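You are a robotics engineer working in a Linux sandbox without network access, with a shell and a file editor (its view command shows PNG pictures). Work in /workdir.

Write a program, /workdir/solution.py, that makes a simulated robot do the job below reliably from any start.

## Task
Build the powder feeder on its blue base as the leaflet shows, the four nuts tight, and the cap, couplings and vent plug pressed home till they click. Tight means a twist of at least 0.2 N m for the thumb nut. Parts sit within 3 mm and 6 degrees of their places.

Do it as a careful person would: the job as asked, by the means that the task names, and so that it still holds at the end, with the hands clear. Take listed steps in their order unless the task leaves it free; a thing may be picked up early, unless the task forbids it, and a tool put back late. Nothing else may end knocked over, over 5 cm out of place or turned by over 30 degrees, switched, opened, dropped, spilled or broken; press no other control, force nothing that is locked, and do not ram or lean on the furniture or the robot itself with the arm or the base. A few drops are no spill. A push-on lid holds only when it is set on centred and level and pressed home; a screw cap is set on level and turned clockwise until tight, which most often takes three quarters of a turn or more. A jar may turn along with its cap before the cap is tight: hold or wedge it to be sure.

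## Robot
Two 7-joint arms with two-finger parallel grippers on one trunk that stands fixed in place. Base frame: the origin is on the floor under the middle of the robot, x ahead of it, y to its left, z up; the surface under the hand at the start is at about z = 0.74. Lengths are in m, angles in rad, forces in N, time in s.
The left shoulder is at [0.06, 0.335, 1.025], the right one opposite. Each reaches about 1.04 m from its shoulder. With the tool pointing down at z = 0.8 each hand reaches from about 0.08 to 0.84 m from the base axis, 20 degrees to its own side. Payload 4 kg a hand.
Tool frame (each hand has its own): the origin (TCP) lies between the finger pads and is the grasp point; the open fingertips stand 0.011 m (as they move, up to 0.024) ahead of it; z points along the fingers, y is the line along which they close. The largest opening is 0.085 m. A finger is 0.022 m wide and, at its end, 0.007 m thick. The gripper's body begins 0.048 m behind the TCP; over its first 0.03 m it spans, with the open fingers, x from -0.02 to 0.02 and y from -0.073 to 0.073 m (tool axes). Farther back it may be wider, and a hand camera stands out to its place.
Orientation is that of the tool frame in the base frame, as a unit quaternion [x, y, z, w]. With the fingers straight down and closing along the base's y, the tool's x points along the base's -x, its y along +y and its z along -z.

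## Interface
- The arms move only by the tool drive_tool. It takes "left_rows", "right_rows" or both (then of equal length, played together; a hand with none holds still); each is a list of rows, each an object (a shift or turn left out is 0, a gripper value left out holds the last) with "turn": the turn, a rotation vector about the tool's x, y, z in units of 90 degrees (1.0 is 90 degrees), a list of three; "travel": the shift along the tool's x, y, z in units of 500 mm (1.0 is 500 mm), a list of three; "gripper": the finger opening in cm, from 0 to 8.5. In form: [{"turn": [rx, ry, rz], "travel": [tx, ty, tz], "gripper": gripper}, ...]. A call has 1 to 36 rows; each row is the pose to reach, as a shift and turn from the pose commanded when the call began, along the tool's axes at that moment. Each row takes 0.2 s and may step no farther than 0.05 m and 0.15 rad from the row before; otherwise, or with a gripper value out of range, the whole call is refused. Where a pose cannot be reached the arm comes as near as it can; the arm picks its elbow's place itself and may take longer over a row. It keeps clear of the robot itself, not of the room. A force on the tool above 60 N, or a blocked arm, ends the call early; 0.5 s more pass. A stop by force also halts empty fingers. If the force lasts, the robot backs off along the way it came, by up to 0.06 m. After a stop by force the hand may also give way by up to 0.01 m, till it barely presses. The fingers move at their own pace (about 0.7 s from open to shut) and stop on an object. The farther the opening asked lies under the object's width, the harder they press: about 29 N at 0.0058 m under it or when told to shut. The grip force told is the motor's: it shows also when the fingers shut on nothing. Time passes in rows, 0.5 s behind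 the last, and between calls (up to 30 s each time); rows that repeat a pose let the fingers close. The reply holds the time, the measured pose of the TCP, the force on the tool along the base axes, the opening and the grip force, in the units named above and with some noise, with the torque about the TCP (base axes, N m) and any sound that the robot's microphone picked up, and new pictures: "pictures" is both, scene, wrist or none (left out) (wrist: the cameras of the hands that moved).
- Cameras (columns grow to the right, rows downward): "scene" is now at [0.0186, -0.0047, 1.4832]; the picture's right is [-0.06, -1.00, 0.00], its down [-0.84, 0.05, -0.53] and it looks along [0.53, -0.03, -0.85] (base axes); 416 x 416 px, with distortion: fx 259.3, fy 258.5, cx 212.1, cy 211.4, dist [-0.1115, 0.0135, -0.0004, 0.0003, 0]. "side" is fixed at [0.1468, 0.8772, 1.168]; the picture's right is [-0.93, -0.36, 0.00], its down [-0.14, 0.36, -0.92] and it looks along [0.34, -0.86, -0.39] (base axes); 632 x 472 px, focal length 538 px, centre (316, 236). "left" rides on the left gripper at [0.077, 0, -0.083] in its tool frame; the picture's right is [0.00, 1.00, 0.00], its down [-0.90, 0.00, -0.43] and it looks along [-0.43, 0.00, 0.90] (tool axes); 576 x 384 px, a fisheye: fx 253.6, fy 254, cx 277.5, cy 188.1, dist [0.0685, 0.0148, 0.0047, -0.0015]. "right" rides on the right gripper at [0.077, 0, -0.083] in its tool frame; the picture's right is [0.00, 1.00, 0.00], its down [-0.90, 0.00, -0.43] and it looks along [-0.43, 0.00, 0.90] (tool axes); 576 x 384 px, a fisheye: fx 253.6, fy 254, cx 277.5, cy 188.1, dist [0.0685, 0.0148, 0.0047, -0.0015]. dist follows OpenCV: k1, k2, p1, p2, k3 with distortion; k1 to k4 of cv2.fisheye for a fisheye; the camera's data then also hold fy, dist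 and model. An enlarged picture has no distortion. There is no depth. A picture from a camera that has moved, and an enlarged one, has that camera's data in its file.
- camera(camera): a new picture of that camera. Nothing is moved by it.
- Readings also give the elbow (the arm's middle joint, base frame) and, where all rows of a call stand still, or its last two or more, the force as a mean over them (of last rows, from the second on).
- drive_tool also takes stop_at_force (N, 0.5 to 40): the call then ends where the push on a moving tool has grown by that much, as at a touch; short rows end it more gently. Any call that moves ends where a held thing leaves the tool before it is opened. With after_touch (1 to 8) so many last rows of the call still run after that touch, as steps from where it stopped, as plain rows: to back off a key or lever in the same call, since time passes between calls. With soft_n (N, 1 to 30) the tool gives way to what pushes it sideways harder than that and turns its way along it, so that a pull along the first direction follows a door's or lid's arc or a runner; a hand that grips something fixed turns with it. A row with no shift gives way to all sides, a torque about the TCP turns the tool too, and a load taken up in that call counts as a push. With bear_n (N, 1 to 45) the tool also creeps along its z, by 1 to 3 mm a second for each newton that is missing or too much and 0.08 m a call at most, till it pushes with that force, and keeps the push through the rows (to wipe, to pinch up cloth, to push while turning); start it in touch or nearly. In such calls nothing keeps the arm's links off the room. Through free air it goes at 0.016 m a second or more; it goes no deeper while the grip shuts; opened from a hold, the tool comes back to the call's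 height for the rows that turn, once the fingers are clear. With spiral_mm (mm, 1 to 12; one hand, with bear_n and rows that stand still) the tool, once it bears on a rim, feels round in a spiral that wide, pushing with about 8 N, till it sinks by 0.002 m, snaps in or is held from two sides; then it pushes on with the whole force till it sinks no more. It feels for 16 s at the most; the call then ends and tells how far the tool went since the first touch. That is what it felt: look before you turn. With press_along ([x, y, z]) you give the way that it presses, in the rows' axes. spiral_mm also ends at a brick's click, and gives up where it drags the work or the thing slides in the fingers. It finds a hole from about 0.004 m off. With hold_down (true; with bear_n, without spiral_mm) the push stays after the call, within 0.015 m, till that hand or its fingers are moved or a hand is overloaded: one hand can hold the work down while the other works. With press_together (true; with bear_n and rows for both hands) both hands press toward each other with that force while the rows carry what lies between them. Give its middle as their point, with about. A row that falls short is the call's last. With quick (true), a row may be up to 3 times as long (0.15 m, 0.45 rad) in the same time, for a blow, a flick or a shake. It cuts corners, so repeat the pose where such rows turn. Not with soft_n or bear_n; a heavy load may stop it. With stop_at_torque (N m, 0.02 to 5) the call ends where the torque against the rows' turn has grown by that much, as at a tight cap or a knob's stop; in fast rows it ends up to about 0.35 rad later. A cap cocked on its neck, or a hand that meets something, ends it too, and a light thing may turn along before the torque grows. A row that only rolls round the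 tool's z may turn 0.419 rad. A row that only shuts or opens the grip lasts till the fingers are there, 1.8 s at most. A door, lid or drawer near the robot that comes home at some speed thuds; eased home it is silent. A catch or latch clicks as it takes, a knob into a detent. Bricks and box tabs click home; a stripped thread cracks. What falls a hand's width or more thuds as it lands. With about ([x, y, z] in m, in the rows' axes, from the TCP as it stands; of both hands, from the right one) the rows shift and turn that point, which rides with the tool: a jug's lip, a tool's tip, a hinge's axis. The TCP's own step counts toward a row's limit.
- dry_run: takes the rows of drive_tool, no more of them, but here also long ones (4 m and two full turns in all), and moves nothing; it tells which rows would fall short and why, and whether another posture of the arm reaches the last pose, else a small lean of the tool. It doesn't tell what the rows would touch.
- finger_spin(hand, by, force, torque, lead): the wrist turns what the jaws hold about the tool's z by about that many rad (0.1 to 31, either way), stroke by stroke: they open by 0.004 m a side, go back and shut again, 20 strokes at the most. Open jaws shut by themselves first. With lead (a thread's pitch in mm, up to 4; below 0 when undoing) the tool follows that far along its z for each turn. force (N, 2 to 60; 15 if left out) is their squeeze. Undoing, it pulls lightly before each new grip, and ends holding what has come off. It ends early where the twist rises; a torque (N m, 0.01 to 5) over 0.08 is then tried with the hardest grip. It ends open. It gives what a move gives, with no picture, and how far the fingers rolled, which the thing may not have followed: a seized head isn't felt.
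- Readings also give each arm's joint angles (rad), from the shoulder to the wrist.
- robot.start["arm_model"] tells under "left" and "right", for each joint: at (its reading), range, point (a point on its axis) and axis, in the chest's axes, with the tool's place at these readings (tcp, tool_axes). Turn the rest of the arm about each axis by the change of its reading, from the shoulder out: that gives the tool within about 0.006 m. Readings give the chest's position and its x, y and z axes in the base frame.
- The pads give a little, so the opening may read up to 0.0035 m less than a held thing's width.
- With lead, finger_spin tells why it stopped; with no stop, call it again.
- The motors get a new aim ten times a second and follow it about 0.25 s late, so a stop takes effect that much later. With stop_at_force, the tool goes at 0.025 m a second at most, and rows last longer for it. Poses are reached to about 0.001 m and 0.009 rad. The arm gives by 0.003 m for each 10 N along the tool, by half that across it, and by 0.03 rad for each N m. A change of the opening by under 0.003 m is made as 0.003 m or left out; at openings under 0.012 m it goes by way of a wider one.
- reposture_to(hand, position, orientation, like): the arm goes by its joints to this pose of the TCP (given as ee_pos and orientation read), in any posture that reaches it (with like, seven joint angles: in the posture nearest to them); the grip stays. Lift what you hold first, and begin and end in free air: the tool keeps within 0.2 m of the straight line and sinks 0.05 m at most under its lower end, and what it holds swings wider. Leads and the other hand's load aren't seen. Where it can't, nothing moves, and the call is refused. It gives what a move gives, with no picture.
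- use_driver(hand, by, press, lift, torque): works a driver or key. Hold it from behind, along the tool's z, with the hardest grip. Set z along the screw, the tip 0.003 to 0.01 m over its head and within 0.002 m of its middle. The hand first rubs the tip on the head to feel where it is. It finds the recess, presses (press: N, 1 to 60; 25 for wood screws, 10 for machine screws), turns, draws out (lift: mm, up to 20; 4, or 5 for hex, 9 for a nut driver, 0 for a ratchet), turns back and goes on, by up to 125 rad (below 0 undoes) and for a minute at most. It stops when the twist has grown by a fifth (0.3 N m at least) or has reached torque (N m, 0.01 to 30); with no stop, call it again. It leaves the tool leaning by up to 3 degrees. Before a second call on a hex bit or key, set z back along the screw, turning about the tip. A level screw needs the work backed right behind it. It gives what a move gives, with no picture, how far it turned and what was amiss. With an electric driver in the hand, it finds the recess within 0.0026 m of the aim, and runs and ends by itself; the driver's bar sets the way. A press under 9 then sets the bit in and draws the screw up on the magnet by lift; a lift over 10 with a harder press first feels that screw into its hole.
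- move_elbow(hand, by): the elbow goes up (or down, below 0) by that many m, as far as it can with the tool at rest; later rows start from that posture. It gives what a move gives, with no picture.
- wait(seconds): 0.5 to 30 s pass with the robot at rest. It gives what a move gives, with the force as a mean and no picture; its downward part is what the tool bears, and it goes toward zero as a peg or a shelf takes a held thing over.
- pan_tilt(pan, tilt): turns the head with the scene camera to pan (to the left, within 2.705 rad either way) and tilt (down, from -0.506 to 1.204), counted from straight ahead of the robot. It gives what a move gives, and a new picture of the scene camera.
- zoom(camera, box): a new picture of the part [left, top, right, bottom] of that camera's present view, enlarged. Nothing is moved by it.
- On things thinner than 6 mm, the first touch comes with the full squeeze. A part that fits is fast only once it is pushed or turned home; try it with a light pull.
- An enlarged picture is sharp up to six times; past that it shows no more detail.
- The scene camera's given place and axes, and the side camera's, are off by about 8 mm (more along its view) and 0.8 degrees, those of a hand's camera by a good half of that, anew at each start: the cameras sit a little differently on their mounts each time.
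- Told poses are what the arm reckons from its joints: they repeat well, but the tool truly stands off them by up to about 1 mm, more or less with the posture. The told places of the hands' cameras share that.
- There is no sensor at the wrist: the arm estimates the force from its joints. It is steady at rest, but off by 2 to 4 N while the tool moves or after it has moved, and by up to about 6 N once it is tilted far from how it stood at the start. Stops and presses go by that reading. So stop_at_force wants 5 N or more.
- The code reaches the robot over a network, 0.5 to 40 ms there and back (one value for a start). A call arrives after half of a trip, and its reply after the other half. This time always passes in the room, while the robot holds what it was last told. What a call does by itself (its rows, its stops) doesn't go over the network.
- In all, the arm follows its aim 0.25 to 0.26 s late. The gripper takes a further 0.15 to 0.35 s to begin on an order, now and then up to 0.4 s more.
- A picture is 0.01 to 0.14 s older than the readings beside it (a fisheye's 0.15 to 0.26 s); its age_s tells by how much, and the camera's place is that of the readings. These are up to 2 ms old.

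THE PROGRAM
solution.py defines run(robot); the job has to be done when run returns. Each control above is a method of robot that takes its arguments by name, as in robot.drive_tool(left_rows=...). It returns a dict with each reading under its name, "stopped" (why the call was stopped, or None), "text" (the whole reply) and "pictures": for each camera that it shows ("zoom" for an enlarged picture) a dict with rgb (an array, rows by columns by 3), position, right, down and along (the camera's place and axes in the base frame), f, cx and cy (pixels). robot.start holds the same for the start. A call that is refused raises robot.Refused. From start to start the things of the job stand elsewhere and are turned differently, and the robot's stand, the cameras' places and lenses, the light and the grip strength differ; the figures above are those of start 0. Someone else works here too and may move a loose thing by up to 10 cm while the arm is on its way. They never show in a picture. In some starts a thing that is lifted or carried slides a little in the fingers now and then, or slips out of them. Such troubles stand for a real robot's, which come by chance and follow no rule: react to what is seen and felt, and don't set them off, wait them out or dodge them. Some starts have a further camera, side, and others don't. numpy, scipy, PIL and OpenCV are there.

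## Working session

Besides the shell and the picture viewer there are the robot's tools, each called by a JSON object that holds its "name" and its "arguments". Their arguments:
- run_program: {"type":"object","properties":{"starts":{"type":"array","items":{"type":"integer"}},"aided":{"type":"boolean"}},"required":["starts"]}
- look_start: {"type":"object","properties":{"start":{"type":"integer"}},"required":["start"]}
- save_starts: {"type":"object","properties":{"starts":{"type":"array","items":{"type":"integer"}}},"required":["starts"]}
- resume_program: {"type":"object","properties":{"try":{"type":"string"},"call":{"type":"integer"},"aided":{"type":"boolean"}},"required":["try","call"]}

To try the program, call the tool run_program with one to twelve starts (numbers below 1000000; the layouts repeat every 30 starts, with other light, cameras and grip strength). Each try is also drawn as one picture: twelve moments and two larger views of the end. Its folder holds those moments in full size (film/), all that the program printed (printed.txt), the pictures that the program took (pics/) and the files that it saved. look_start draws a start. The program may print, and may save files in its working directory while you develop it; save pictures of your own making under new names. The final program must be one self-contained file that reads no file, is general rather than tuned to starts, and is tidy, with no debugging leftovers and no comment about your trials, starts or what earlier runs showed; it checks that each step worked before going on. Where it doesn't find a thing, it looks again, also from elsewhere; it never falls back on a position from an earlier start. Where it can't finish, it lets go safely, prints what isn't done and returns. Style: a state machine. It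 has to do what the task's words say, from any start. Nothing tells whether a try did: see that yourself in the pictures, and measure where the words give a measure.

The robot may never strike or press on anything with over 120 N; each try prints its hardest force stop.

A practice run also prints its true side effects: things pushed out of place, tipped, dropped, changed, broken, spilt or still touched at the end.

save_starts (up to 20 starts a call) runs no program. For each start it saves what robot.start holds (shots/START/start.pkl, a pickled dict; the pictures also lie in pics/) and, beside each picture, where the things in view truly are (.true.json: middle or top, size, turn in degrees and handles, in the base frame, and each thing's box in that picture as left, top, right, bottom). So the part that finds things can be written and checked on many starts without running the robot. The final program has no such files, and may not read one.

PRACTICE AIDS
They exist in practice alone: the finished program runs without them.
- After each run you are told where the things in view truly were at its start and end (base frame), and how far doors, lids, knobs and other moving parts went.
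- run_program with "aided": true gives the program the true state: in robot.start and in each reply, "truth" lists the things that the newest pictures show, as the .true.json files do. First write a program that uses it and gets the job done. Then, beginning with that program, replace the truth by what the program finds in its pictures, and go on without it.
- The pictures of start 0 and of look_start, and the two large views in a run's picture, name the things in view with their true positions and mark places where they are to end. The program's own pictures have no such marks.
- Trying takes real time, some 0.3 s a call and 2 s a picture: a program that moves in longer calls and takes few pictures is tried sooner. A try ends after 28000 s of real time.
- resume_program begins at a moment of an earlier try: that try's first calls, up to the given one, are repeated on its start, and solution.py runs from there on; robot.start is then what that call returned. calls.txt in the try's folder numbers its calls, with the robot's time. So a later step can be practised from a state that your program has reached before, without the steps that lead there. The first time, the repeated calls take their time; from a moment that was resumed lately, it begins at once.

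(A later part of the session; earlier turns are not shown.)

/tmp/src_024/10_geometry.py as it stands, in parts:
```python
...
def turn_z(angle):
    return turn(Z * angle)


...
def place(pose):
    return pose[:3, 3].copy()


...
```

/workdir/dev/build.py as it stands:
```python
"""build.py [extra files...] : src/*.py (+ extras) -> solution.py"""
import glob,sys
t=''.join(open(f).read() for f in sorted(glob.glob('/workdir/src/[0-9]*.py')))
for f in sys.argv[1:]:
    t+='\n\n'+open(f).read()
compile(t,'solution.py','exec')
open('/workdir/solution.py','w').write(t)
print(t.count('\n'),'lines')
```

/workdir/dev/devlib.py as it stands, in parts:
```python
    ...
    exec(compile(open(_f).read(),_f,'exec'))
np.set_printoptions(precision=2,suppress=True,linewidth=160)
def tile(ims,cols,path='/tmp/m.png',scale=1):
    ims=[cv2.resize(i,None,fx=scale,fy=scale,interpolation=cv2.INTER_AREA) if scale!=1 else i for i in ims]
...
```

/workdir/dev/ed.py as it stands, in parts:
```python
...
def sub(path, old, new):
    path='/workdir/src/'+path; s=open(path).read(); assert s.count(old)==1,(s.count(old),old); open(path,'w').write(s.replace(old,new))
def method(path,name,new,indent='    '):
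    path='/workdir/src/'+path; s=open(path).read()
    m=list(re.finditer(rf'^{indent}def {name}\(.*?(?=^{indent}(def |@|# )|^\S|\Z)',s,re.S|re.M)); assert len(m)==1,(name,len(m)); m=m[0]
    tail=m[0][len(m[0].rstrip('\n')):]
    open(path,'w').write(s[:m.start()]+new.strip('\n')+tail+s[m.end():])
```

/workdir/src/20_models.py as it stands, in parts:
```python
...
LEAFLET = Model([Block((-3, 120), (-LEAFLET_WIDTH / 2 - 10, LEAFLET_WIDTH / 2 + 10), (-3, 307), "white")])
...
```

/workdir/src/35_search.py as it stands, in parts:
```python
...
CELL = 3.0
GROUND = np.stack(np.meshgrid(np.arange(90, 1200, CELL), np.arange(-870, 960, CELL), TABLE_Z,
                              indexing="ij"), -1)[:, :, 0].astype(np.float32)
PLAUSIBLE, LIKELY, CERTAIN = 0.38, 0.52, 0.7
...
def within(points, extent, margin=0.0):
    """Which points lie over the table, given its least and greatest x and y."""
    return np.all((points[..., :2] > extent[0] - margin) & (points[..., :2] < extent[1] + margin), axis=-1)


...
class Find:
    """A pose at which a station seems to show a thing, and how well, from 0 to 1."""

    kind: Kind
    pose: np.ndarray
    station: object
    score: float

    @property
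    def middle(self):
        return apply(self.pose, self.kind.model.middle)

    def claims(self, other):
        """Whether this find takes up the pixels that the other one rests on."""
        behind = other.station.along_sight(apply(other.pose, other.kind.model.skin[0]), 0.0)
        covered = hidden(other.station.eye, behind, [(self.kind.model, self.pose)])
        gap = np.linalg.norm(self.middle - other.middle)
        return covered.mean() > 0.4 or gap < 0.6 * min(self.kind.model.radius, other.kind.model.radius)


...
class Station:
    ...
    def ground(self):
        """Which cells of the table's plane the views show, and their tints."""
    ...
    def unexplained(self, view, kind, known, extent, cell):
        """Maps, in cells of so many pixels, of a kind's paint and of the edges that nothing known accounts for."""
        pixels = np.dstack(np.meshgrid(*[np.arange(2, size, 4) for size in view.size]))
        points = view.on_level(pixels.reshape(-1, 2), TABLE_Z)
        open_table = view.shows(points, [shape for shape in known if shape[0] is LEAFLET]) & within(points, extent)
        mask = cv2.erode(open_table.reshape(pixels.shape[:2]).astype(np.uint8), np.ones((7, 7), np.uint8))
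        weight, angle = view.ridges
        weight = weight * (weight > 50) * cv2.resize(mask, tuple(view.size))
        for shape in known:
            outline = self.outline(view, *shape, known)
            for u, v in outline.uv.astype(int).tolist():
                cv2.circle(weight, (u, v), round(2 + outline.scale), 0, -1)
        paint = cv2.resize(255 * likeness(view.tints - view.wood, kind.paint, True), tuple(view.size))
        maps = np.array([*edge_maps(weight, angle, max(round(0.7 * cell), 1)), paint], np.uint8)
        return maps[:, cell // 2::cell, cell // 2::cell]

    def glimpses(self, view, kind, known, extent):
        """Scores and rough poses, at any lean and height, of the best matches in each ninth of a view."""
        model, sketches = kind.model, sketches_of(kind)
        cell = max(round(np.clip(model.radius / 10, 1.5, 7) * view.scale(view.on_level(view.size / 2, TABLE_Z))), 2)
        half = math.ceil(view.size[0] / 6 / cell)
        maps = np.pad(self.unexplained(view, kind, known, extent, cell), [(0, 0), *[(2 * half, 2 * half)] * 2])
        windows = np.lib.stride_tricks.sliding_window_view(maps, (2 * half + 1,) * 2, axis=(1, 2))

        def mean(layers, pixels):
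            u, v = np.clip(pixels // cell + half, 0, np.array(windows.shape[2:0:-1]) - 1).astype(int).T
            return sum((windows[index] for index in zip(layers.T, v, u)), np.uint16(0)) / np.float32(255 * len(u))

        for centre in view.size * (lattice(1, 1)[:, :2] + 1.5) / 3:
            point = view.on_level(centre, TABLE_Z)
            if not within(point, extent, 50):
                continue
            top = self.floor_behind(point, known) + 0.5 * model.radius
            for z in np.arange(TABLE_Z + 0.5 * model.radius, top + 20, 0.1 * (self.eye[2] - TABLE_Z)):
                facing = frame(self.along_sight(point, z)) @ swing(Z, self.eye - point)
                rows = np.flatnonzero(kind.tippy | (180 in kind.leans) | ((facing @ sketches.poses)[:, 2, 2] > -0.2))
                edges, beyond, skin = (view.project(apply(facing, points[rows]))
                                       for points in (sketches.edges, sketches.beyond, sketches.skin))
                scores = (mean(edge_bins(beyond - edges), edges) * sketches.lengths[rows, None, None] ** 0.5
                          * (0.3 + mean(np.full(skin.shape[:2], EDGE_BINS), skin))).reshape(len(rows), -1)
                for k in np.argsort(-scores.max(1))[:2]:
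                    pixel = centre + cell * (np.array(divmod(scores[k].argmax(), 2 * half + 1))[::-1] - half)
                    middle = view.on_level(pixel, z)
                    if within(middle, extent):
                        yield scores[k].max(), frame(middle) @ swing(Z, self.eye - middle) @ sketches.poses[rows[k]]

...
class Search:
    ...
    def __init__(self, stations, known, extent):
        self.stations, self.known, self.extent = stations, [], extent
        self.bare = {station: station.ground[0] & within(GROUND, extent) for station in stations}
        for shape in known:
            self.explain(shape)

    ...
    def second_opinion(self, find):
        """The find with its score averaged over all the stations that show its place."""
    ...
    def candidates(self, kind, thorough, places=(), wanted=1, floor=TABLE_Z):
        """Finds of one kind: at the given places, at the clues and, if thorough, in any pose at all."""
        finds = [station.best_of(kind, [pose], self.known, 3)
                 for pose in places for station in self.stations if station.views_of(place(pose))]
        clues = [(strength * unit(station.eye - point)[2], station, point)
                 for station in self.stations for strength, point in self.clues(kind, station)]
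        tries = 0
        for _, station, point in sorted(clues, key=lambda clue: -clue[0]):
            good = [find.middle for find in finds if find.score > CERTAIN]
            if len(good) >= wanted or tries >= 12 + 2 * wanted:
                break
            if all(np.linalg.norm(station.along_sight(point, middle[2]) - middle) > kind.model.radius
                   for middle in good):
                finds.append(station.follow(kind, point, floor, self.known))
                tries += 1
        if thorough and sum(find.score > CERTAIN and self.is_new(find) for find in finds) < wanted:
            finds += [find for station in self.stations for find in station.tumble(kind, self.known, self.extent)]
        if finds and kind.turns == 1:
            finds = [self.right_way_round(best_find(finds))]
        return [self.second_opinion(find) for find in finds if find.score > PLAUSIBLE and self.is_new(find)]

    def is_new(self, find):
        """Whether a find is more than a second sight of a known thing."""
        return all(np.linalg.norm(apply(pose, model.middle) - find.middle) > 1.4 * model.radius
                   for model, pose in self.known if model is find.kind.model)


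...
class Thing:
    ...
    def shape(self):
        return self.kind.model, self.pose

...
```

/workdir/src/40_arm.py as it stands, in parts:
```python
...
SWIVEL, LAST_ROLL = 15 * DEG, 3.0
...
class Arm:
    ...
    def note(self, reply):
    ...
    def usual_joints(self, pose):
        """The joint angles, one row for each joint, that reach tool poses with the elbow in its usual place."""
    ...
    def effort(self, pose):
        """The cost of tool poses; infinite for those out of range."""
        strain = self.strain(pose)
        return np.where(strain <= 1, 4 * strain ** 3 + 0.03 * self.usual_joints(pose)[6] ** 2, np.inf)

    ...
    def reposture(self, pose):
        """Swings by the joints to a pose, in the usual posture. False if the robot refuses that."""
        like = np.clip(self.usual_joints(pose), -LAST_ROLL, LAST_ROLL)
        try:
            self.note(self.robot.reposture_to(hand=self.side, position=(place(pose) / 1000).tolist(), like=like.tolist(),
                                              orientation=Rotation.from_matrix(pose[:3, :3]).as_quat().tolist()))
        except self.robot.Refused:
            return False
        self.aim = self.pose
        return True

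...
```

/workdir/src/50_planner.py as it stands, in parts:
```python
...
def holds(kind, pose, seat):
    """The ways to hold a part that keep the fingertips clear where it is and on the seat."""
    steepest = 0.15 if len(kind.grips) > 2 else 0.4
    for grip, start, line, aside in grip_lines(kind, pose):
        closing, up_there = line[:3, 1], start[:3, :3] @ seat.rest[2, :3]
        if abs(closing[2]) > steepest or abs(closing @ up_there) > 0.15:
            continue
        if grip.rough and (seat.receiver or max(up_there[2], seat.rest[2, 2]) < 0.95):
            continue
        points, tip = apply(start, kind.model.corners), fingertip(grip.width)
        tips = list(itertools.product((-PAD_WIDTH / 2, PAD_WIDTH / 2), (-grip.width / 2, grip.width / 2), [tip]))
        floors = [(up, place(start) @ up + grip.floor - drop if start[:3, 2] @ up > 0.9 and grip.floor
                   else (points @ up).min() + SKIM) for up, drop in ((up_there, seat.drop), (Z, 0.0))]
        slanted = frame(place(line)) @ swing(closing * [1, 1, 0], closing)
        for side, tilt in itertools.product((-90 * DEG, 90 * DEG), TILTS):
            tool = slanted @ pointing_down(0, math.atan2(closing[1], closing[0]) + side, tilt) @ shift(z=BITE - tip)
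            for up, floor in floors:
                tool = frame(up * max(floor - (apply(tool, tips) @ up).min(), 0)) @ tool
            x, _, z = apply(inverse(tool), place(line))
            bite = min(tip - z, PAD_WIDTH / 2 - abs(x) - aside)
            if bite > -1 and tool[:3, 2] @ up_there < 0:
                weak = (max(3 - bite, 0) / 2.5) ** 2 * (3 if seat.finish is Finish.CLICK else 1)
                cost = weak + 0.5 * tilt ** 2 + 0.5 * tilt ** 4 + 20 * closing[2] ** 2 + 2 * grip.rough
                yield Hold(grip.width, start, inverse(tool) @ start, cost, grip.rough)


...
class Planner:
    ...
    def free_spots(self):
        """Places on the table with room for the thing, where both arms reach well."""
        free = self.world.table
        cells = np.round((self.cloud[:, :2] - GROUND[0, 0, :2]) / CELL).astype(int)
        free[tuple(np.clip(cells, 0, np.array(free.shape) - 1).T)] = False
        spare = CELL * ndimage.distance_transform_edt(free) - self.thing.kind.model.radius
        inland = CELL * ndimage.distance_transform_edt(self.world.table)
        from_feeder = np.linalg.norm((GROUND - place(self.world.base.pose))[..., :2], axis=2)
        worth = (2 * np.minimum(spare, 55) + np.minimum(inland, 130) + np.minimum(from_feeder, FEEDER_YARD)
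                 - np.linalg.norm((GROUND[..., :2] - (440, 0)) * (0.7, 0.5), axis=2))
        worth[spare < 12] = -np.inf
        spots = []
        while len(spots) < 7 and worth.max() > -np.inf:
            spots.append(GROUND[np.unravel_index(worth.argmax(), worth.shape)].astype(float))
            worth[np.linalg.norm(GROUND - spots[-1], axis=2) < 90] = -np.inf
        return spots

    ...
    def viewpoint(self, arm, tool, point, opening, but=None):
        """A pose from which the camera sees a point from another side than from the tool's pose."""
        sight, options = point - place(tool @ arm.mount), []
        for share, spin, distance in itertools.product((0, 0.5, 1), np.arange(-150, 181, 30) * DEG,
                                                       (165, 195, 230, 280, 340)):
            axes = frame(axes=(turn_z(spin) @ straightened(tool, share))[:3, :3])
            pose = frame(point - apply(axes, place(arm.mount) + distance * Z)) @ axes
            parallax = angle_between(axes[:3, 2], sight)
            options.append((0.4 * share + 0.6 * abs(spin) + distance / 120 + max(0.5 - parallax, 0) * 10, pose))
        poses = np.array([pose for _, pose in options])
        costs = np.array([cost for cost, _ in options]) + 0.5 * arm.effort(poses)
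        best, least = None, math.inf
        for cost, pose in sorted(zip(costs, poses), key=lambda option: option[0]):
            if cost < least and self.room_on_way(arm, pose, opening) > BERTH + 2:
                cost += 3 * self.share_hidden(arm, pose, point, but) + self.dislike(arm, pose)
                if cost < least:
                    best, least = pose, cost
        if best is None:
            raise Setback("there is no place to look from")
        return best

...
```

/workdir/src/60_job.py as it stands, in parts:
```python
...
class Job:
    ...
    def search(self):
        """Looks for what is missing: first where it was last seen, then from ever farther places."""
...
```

```bash
cd /workdir; cat > /tmp/e4.py <<'EOF'
exec(open('/workdir/dev/ed.py').read())
sub('50_planner.py','''    steepest = 0.15 if len(kind.grips) > 2 else 0.4
''','''    steepest = 0.15 if len(kind.grips) > 2 else 0.4
    twins = [pose @ turn_z(angle) for angle in np.linspace(0, 2 * math.pi, kind.turns or 24, endpoint=False)]
    pose = max(twins, key=lambda twin: round(twin[2, :3] @ seat.rest[2, :3], 2))
''')
EOF
python /tmp/e4.py; cat dev/droptab.py; cat dev/slips.sh; python dev/droptab.py 24 | head -130 | cut -c1-130 | awk 'NR<=3'; grep -h " table " runs/024_start7[2-6]/log.txt | cut -c1-100
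```

```text
import re,sys,glob,numpy as np
def vec(l): return np.array(l.split('[')[-1].split(']')[0].split(),float)
for d in sorted(glob.glob(f'/workdir/runs/{int(sys.argv[1]):03d}_start*'),key=lambda d:int(d.split('start')[1])):
    L=open(d+'/log.txt').read().split('\n'); edge=None
    for i,l in enumerate(L):
        if ' table [' in l: edge=re.findall(r'\[([^]]*)\]',l)[:2]; print('==',d.split('start')[1],edge)
        if 'slipped out' in l:
            name=l.split(' the ')[1].replace(' slipped out of','')
            forced='DROP' in L[i-2]+L[i-3]+L[i-1]
            p=next(np.array(re.search(r'(?:n\d+|\}) +\[([^]]*)\] F',m).group(1).split(),float) for m in L[i::-1] if re.search(r'(?:n\d+|\}) +\[([^]]*)\] F',m))
            f=next((m for m in L[i:] if f' found {name} ' in m),None)
            s=''
            if f:
                q=vec(f); s=f"{f.split()[0]:>5s} {f.split(name)[1].split()[0]} {q.round()} {f.split(']')[1].split('yaw')[0]} moved {np.linalg.norm((q-p)[:2]):.0f}"
            print(f"  {l.split()[0]:>5s} {'F' if forced else 'n'} {name:15s} {p.round()} -> {s}")
#!/bin/bash
# slips.sh run : what follows each setback
for d in $(ls -d /workdir/runs/$(printf %03d $1)_start* | sort -t t -k3 -n); do
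awk -v s=${d##*start} '/SETBACK/{print s": "$0; n=1; c=0; next} n&&/ truth /&&c<3{c++; print "      "$0} n&&(/ found /||/>> /||/ SEARCH /){print "      "$0} n&&/ VERIFY /{n=0}' $d/log.txt | sed -E 's/  +/ /2g; s/ cpu.*//; s/\|.*//' | cut -c1-120
done
== 72 [' 204. -495.', '897. 750.']
    163 F disc            [333. 490. 938.] ->   173 0.82 [324. 582. 750.]  lean 0  moved 93
    191 F disc            [334. 480. 937.] ->   198 0.81 [324. 585. 750.]  lean 0  moved 105
117 112s  table [ 204. -495.] [897. 750.] leaflet [633. 438. 740.] missing []
117 114s  table [ 252. -597.] [948. 696.] leaflet [690. 366. 740.] missing ['nut']
81 82s  table [ 402. -546.] [1044.  741.] leaflet [840. 357. 740.] missing []
108 106s  table [ 252. -597.] [948. 699.] leaflet [672. 384. 740.] missing []
99 96s  table [ 300. -549.] [999. 747.] leaflet [762. 345. 740.] missing []
```

```bash
cd /workdir; cat > /tmp/f4.py <<'EOF'
import subprocess,re,numpy as np
rows=[]
for run in (21,23,24):
  for l in subprocess.run(['python','dev/droptab.py',str(run)],capture_output=True,text=True).stdout.split('\n'):
    if l.startswith('=='): s=l.split()[1]; e=np.array(re.findall(r'-?\d+\.',l),float); continue
    m=re.match(r'\s+(\d+) (\w) (.*?)\s+\[(.*?)\] -> (.*)',l)
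    if not m: continue
    p=np.array(m[4].split(),float); inl=min(p[0]-e[0],e[2]-p[0],p[1]-e[1],e[3]-p[1]); mv=re.search(r'moved (\d+)',l)
    rows.append((run,s,m[2],m[3],p,inl,int(mv[1]) if mv else None))
for r in rows:
    if r[2]=='n' or r[6] is None or r[6]>150: print(*r[:4],r[4],'inland %.0f'%r[5],'moved',r[6])
F=[r for r in rows if r[2]=='F']
print(len(F),np.histogram([r[5] for r in F],[-200,0,40,80,120,160,200,900])[0],np.histogram([r[5] for r in F if r[6] is None],[-200,0,40,80,120,160,200,900])[0])
print(np.percentile([r[6] for r in F if r[6] is not None],[25,50,75,90,95]))
EOF
python /tmp/f4.py
```

```text
21 26 n green coupling [ 505. -112.  825.] inland 253 moved 51
21 26 n vent plug [477. 232. 801.] inland 225 moved 83
21 26 n lid [468.  83. 936.] inland 216 moved 79
21 26 n lid [ 420.  -10. 1042.] inland 168 moved 28
21 28 n chamber ring [624. 149. 963.] inland 273 moved 78
21 28 n funnel [ 659. -388.  926.] inland 209 moved 95
21 30 n disc [340. 386. 936.] inland 88 moved 8
21 30 n disc [337. 385. 916.] inland 85 moved 6
21 30 n yellow coupling [ 524. -272.  826.] inland 272 moved 1
21 30 n sieve [ 395. -267.  967.] inland 143 moved 70
21 43 n glide ring [423. 254. 878.] inland 171 moved 56
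21 43 n cap [ 571. -161.  881.] inland 319 moved 136
21 43 n funnel [678.  36. 964.] inland 270 moved 64
21 81 n glide ring [717. 421. 931.] inland 227 moved 25
23 60 n cover [514.  75. 943.] inland 262 moved 28
23 60 n nut [328. -91. 937.] inland 76 moved 57
23 60 n nut [ 321. -113.  907.] inland 69 moved 35
23 60 n yellow coupling [ 522. -271.  825.] inland 270 moved 1
23 60 n funnel [ 562. -503.  964.] inland 193 moved 31
23 60 n stirrer [603.   4. 857.] inland 345 moved 1
23 60 n stirrer [359. -12. 982.] inland 107 moved 153
23 61 F chamber ring [519.  58. 936.] inland 168 moved None
23 62 F nut [449. -56. 926.] inland 146 moved 189
23 62 n nut [420. 130. 803.] inland 117 moved 2
23 62 n sight tube [459. 363. 940.] inland 156 moved 101
23 63 n chamber ring [548.  16. 968.] inland 197 moved 329
23 63 n chamber ring [624. 281. 831.] inland 273 moved 54
23 63 n cover [533.  92. 812.] inland 182 moved 29
23 63 F green coupling [612. -46. 914.] inland 261 moved 503
23 63 n sight tube [529. -94. 982.] inland 178 moved 135
23 63 n sieve [ 487. -314.  906.] inland 136 moved 77
23 63 n sieve [ 491. -234.  809.] inland 140 moved 3
23 64 n cap [706. 224. 932.] inland 338 moved 36
23 65 n cover [512. 354. 798.] inland 110 moved 16
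23 66 n nut [ 474. -183.  908.] inland 123 moved 73
23 66 F nut [440. -49. 932.] inland 89 moved 211
23 66 n yellow coupling [ 410. -284.  807.] inland 59 moved 36
23 66 F vent plug [ 641. -351.  848.] inland 290 moved 178
23 66 n funnel [ 522. -106.  965.] inland 171 moved 48
23 66 n stirrer [510. -56. 988.] inland 159 moved 214
23 66 n stirrer [ 538. -278.  802.] inland 187 moved 21
23 67 F cover [385.   0. 937.] inland 133 moved None
23 68 F yellow coupling [416. -85. 874.] inland 65 moved 246
23 68 F green coupling [ 498. -185.  892.] inland 147 moved None
23 68 n sight tube [578. 107. 955.] inland 227 moved 34
23 69 n nut [397.  84. 923.] inland 193 moved 128
23 69 n stirrer [315.  27. 967.] inland 111 moved 24
23 70 F chamber ring [585. 128. 960.] inland 234 moved 200
23 71 F glide ring [491. 117. 886.] inland 287 moved 183
23 71 n disc [295. 256. 900.] inland 91 moved 2
23 71 n disc [296. 255. 809.] inland 92 moved 3
23 71 F chamber ring [453.  -5. 960.] inland 249 moved None
24 72 n nut [544.  76. 931.] inland 340 moved 3
24 73 n nut [351. -79. 870.] inland 99 moved 52
24 73 n nut [365.  -6. 889.] inland 113 moved 95
24 73 F black shoe [467.  28. 970.] inland 215 moved 162
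24 73 n white shoe [500.  23. 973.] inland 248 moved 195
24 73 F green coupling [394. 119. 914.] inland 142 moved None
24 73 n sight tube [535. 203. 949.] inland 283 moved 150
24 74 F nut [571. -11. 926.] inland 169 moved 278
24 74 n funnel [552.  -2. 940.] inland 150 moved 39
24 74 n sieve [ 557.  125. 1022.] inland 155 moved 50
24 75 n nut [389.  42. 882.] inland 137 moved 14
24 75 n nut [379.  24. 896.] inland 127 moved 35
24 75 F nut [ 294. -312.  876.] inland 42 moved 379
24 75 n nut [467. -53. 920.] inland 215 moved 184
24 75 F green coupling [ 514. -268.  892.] inland 262 moved 205
24 75 n green coupling [ 416. -226.  803.] inland 164 moved 10
24 75 n stirrer [ 563. -183.  858.] inland 311 moved 125
24 75 n sight tube [506. 234. 894.] inland 254 moved 147
24 75 F sieve [450.  24. 982.] inland 198 moved 231
24 75 n sieve [386. 270. 882.] inland 134 moved 78
24 76 n nut [394.  11. 909.] inland 94 moved 95
24 76 n nut [358. 134. 922.] inland 58 moved 223
24 76 F nut [ 577. -168.  878.] inland 277 moved 180
24 76 n black shoe [513. -51. 945.] inland 213 moved 86
24 77 F cap [589. -17. 871.] inland 286 moved 151
24 78 F chamber ring [603.  48. 903.] inland 252 moved 793
24 78 F yellow coupling [ 648. -351.  838.] inland 297 moved 181
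24 79 F cap [357. -58. 907.] inland 105 moved 183
24 79 n nut [380. 126. 933.] inland 128 moved 87
24 80 F nut [463. 147. 929.] inland 211 moved 156
24 80 n black shoe [364.  88. 971.] inland 112 moved 391
24 80 n white shoe [454. 132. 972.] inland 202 moved 123
24 80 n green coupling [ 368. -177.  818.] inland 116 moved 37
24 81 F nut [519. 101. 923.] inland 117 moved 213
24 81 n white shoe [559. -17. 974.] inland 157 moved None
24 81 n yellow coupling [ 545. -261.  821.] inland 143 moved 56
24 81 F yellow coupling [ 641. -179.  894.] inland 239 moved 153
24 81 F green coupling [463.   3. 892.] inland 61 moved None
24 81 n funnel [ 692. -369.  906.] inland 279 moved 159
24 81 n stirrer [ 588. -288.  923.] inland 186 moved 56
24 81 n sight tube [590.  50. 977.] inland 188 moved 233
24 81 n sight tube [ 541. -184.  814.] inland 139 moved 27
24 81 n sieve [637. -93. 965.] inland 235 moved 239
24 82 n nut [509. 239. 925.] inland 107 moved 183
24 82 n nut [490. 142. 908.] inland 88 moved 85
24 82 F nut [517. 208. 919.] inland 115 moved 154
24 82 n white shoe [585. 118. 974.] inland 183 moved 262
24 82 n stirrer [579. 155. 965.] inland 177 moved 103
24 83 n chamber ring [513. 207. 961.] inland 261 moved 77
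24 83 n white shoe [ 426. -201.  921.] inland 174 moved 24
24 83 n stirrer [ 382. -126.  988.] inland 130 moved 31
24 83 F sieve [ 576. -136.  969.] inland 324 moved 154
166 [ 0  0  6 20 30 26 84] [0 0 1 0 3 1 1]
[ 55.5   80.   112.25 163.6  205.3 ]
```

```bash
cd /workdir; cat > /tmp/e5.py <<'EOF'
exec(open('/workdir/dev/ed.py').read())
method('35_search.py','within','''
def inland(points, extent):
    """How far points lie within the table's edges, given its least and greatest x and y."""
    return np.minimum(points[..., :2] - extent[0], extent[1] - points[..., :2]).min(-1)
''',indent='')
sub('35_search.py','& within(points, extent)\n        mask = cv2.erode(open_table.reshape','\n        open_table &= inland(points, extent) > 0\n        mask = cv2.erode(open_table.reshape')
sub('35_search.py','if shape[0] is LEAFLET]) \n','if shape[0] is LEAFLET])\n')
sub('35_search.py','if not within(point, extent, 50):','if inland(point, extent) < -50:')
sub('35_search.py','if within(middle, extent):','if inland(middle, extent) > 0:')
sub('35_search.py','station.ground[0] & within(GROUND, extent) for','station.ground[0] & (inland(GROUND, extent) > 0) for')
sub('35_search.py','''    @property
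    def table(self):
        """The cells of the table's plane that the table takes up."""
        return within(GROUND, self.extent)

''','')
sub('35_search.py','''        return [self.second_opinion(find) for find in finds if find.score > PLAUSIBLE and self.is_new(find)]''',
'''        return [self.second_opinion(find) for find in finds
                if find.score > PLAUSIBLE and inland(find.middle, self.extent) > -10 and self.is_new(find)]''')
sub('50_planner.py','''        free = self.world.table
''','''        from_edge = inland(GROUND, self.world.extent)
        free = from_edge > 0
''')
sub('50_planner.py','''        inland = CELL * ndimage.distance_transform_edt(self.world.table)
''','')
sub('50_planner.py','np.minimum(inland, 130)','np.minimum(from_edge, 130)')
sub('50_planner.py','''        """A pose from which the camera sees a point from another side than from the tool's pose."""''',
'''        """A pose from which the camera sees a point from another side than from the tool's pose.

        A load is kept well over the table.
        """''')
sub('50_planner.py','''+ 0.5 * arm.effort(poses)
''','''+ 0.5 * arm.effort(poses)
        costs += bool(arm.load) * np.maximum(1 - inland(poses[:, :3, 3], self.world.extent) / 180, 0)
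''')
EOF
python /tmp/e5.py; grep -n "within(\|\.table\b" src/*.py dev/*.py | cut -c1-120; awk 'length>120{print FILENAME":"FNR": "length}' src/*.py; cat dev/t_survey.py
```

```text
dev/t_tumble.py:24:    S=Search([st],w.shapes(),w.table); t0=time.time()
src/40_arm.py:197: 121
"""offline: the survey detector on logged surveys; args RUN:START ..."""
exec(open('/workdir/dev/devlib.py').read())
cv2.setNumThreads(1)
_as=World.assign
def assign(self,search,finds,least):
    _as(self,search,finds,least)
    for t in self.things:
        for f in finds:
            if f.pose is t.pose: t.score=f.score
World.assign=assign
for a in sys.argv[1:]:
    run,s=map(int,a.split(':'))
    if run<17: V=load_survey(s,run); S=stations_of(V)
    else:
        t1=next(float(l.split()[1][:-1]) for l in open(f'/workdir/runs/{run:03d}_start{s}/log.txt') if ' mount left' in l)
        S=[st for st in stations_of([v for _,_,v in run_views(run,s,0,t1) if abs(v.eye[2]-1145)<80 or 1]) if len(st.views)>=4]
        S=[Station(st.views[:4]) for st in S][:8]
    t0=time.time(); W=World(); W.extent=table_extent(S); W.leaflet=find_leaflet(S); lf=W.leaflet
    W.find_missing(S,PLAUSIBLE); T=truth(s)
    print('==',a,len(S),'leaflet',None if lf is None else place(lf)[:2],'%.1fs'%(time.time()-t0),' '.join('%.0f'%(100*getattr(t,'score',0)) for t in W.things),flush=True)
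    nn=0
    for th in W.things:
        k=th.kind
        if th.pose is None: print('   ',k.name,'NONE'); continue
        c=th.middle; tt=[t for t in T if TNAME[t['name']]==k.name]; lean=angle_between(th.pose[:3,2],Z)/DEG
        e=min([(np.linalg.norm(1000*np.array(t['centre'][:2])-c[:2]),wrap(heading(th.pose)-t['yaw']*DEG,2*math.pi/max(k.turns,1))/DEG if k.turns else 0) for t in tt],default=(0,0))
        bad=e[0]>4 or abs(e[1])>10
        if k.name=='nut' and bad: nn+=1; bad=nn>1
        if bad or getattr(th,'score',0)<.55 or (lean>1)!=(k.name.split()[-1] in('coupling','plug')) or th.heights[0]>745: print(f'    {k.name:16s} {getattr(th,"score",0):.2f} {c} lean {lean:.0f} yaw {heading(th.pose)/DEG:.0f} err {e[0]:.1f} {e[1]:.0f}',flush=True)
```

```bash
cd /workdir; cat > /tmp/e6.py <<'EOF'
exec(open('/workdir/dev/ed.py').read())
sub('40_arm.py','''        like = np.clip(self.usual_joints(pose), -LAST_ROLL, LAST_ROLL)
        try:
            self.note(self.robot.reposture_to(hand=self.side, position=(place(pose) / 1000).tolist(), like=like.tolist(),
''','''        like = np.clip(self.usual_joints(pose), -LAST_ROLL, LAST_ROLL).tolist()
        try:
            self.note(self.robot.reposture_to(hand=self.side, position=(place(pose) / 1000).tolist(), like=like,
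''')
EOF
python /tmp/e6.py; (timeout 560 python dev/t_survey.py 24:72 24:73 24:74 24:75 24:76 24:77 16:11 16:13 > /tmp/o1.txt 2>&1 &) ; timeout 560 python dev/t_plan.py q 4 10 13 22 2>&1 | cut -c1-150; cat /tmp/o1.txt | cut -c1-150
```

```text
== 4
  black shoe      r PARK         c9.5 hc2.0 w58 | d600 t0 s0.00 room 7 | d539 t0 s0.10 room 25
  vent plug       r PARK         c7.4 hc0.0 w18 | d409 t-10 s0.28 room 25 | d521 t-10 s0.00 room 24
The feeder is built.
   hops 34 cpu 113 sim 899
== 10
  yellow coupling r PARK         c10.5 hc2.0 w31 | d690 t0 s0.42 room 11 | d515 t0 s0.19 room 25
  green coupling  r PARK         c7.7 hc0.0 w16 | d457 t-10 s0.10 room 25 | d623 t-10 s0.00 room 24
The feeder is built.
   hops 32 cpu 80 sim 869
== 13
  yellow coupling r PARK         c8.5 hc0.1 w16 | d342 t-25 s0.36 room 25 | d494 t-25 s0.40 room 25
  green coupling  r PARK    rack c7.1 hc0.8 w16 | d352 t-45 s0.62 room 10 | d532 t45 s0.65 room 25
  vent plug       l PARK    rack c6.8 hc0.7 w18 | d634 t-30 s0.50 room 5 | d640 t60 s0.45 room 11
The feeder is built.
   hops 30 cpu 74 sim 738
== 22
  green coupling  l PARK         c8.5 hc0.0 w16 | d648 t-10 s0.00 room 25 | d562 t-10 s0.00 room 15
  vent plug       r PARK         c7.9 hc0.0 w18 | d494 t-10 s0.10 room 25 | d670 t-10 s0.17 room 14
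The feeder is built.
   hops 33 cpu 114 sim 897
== 24:72 8 leaflet [633. 438.] 47.4s 83 71 68 73 76 64 66 78 61 77 74 83 85 71 66 89 86 78 71 85 77
== 24:73 7 leaflet [690. 363.] 39.8s 92 72 80 81 81 61 0 67 71 75 71 78 81 78 68 85 80 60 0 74 67
    sieve NONE
    nut NONE
== 24:74 7 leaflet [840. 357.] 38.0s 88 75 86 90 81 71 70 73 0 0 88 78 88 74 70 91 91 91 90 77 73
    glide ring NONE
    sight tube NONE
== 24:75 8 leaflet [672. 387.] 30.7s 93 72 86 86 82 69 67 68 74 77 72 71 79 74 70 87 85 81 76 80 67
== 24:76 8 leaflet [762. 345.] 34.6s 88 75 79 92 80 63 69 76 68 77 78 81 78 71 71 85 82 73 52 72 75
    lid              0.63 [ 420.38 -325.97  750.  ] lean 0 yaw -0 err 4.1 0
    white shoe       0.78 [ 519.16 -321.32  767.21] lean 0 yaw 12 err 4.1 0
    nut              0.52 [ 375.19 -107.86  747.5 ] lean 0 yaw 0 err 1.2 0
== 24:77 8 leaflet [723. 450.] 33.5s 83 69 80 89 78 73 74 77 71 82 79 83 79 75 73 90 87 86 84 78 75
== 16:11 8 leaflet [663. 219.] 49.1s 92 77 75 83 80 66 68 70 67 64 83 91 78 69 0 86 81 78 57 75 66
    yellow coupling NONE
== 16:13 8 leaflet [687. 366.] 42.7s 94 74 84 88 85 63 62 72 74 79 69 79 84 78 70 83 78 73 55 72 70
```

```bash
cd /workdir; cp -r src /tmp/src_025; python dev/build.py; python -c "
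import ast;ast.parse(open('solution.py').read())"; python -m pyflakes solution.py 2>&1 | head; sed -n 1,30p solution.py; wc -l solution.py; ps aux --sort=-%cpu | head -3 | cut -c1-120
```

```text
2676 lines
python3.13: No module named pyflakes
"""Assembles the powder feeder on its blue base.

Lengths are in mm and poses are 4x4 matrices in the robot's base frame. Parts are
found and measured by fitting their edge models to pictures of the hand cameras.
"""
import enum
import functools
import itertools
import math
from dataclasses import dataclass, field, replace

import cv2
import numpy as np
from scipy import ndimage
from scipy.spatial import KDTree
from scipy.spatial.transform import Rotation

# ---------------------------------------------------------------------------
# Geometry
# ---------------------------------------------------------------------------

X, Y, Z = np.eye(3)
DEG = math.pi / 180


def unit(v):
    v = np.asarray(v, float)
    return v / (np.linalg.norm(v, axis=-1, keepdims=True) + 1e-12)


2676 solution.py
USER       PID %CPU %MEM    VSZ   RSS TTY      STAT START   TIME COMMAND
root      4376  0.8  0.0      0     0 ?        I    01:14   5:14 [kdamond.0]
root         1  0.6  0.3  67220 14800 ?        S<Ll Dec24   5:25 /process_api --firecracker-init --addr 0.0.0.0:2024 --m
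```

```bash
cd /workdir; cat > dev/lint.py <<'EOF'
"""undefined globals, unused definitions and long lines of solution.py"""
import ast,builtins,dis,types,re,collections
src=open('/workdir/solution.py').read(); ns={'__name__':'__main__'}; exec(compile(src,'s','exec'),ns)
def walk(c):
    for i in dis.get_instructions(c):
        if i.opname=='LOAD_GLOBAL' and i.argval not in ns and not hasattr(builtins,i.argval): print('undefined',i.argval,c.co_name)
    for k in c.co_consts:
        if isinstance(k,types.CodeType): walk(k)
walk(compile(src,'s','exec'))
words=collections.Counter(re.findall(r'\w+',src)); t=ast.parse(src)
for n in ast.walk(t):
    if isinstance(n,(ast.FunctionDef,ast.ClassDef)) and words[n.name]<2: print('unused?',n.name)
for k in ns:
    if words[k]==1: print('unused?',k)
for i,l in enumerate(src.split('\n'),1):
    if len(l)>120 or l!=l.rstrip(): print('line',i,len(l))
for f in ast.walk(t):
    if isinstance(f,ast.FunctionDef):
        st={n.id for n in ast.walk(f) if isinstance(n,ast.Name) and isinstance(n.ctx,ast.Store)}|{a.arg for a in f.args.args}
        ld={n.id for n in ast.walk(f) if isinstance(n,ast.Name) and isinstance(n.ctx,ast.Load)}
        if st-ld-{'_','self'}: print('unused local',f.name,st-ld-{'_','self'})
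EOF
python dev/lint.py
```

```text
unused? wrap
unused? __len__
unused? survey
unused? choose
unused? look_ahead
unused? inspect
unused? align
unused? insert
unused? screw
unused? verify
unused? recover
unused? put_away
unused? wrap
unused local edges {'eye'}
```

```bash
cd /workdir; grep -n -A4 "^def wrap" src/10_geometry.py; python - <<'EOF'
import re
p='/workdir/src/10_geometry.py'; s=open(p).read()
m=re.search(r'^def wrap\(.*?\n\n\n',s,re.S|re.M); open(p,'w').write(s[:m.start()]+s[m.end():])
d=open('/workdir/dev/devlib.py').read()
open('/workdir/dev/devlib.py','w').write(d.replace("np.set_printoptions",m[0].strip()+"\nnp.set_printoptions",1))
EOF
grep -n "wrap(" dev/spy.py dev/hooks.py; python dev/build.py; python dev/lint.py | grep -v "unused?"; rm -rf /tmp/src_025; cp -r src /tmp/src_025
```

```text
84:def wrap(angle, period=2 * math.pi):
85-    return (angle + period / 2) % period - period / 2
86-
87-
88-def angle_between(a, b):
dev/hooks.py:35:            if st is not State.DONE: setattr(self, st.name.lower(), self.wrap(st.name, getattr(self, st.name.lower())))
dev/hooks.py:37:    def wrap(self, name, f):
2672 lines
unused local edges {'eye'}
```

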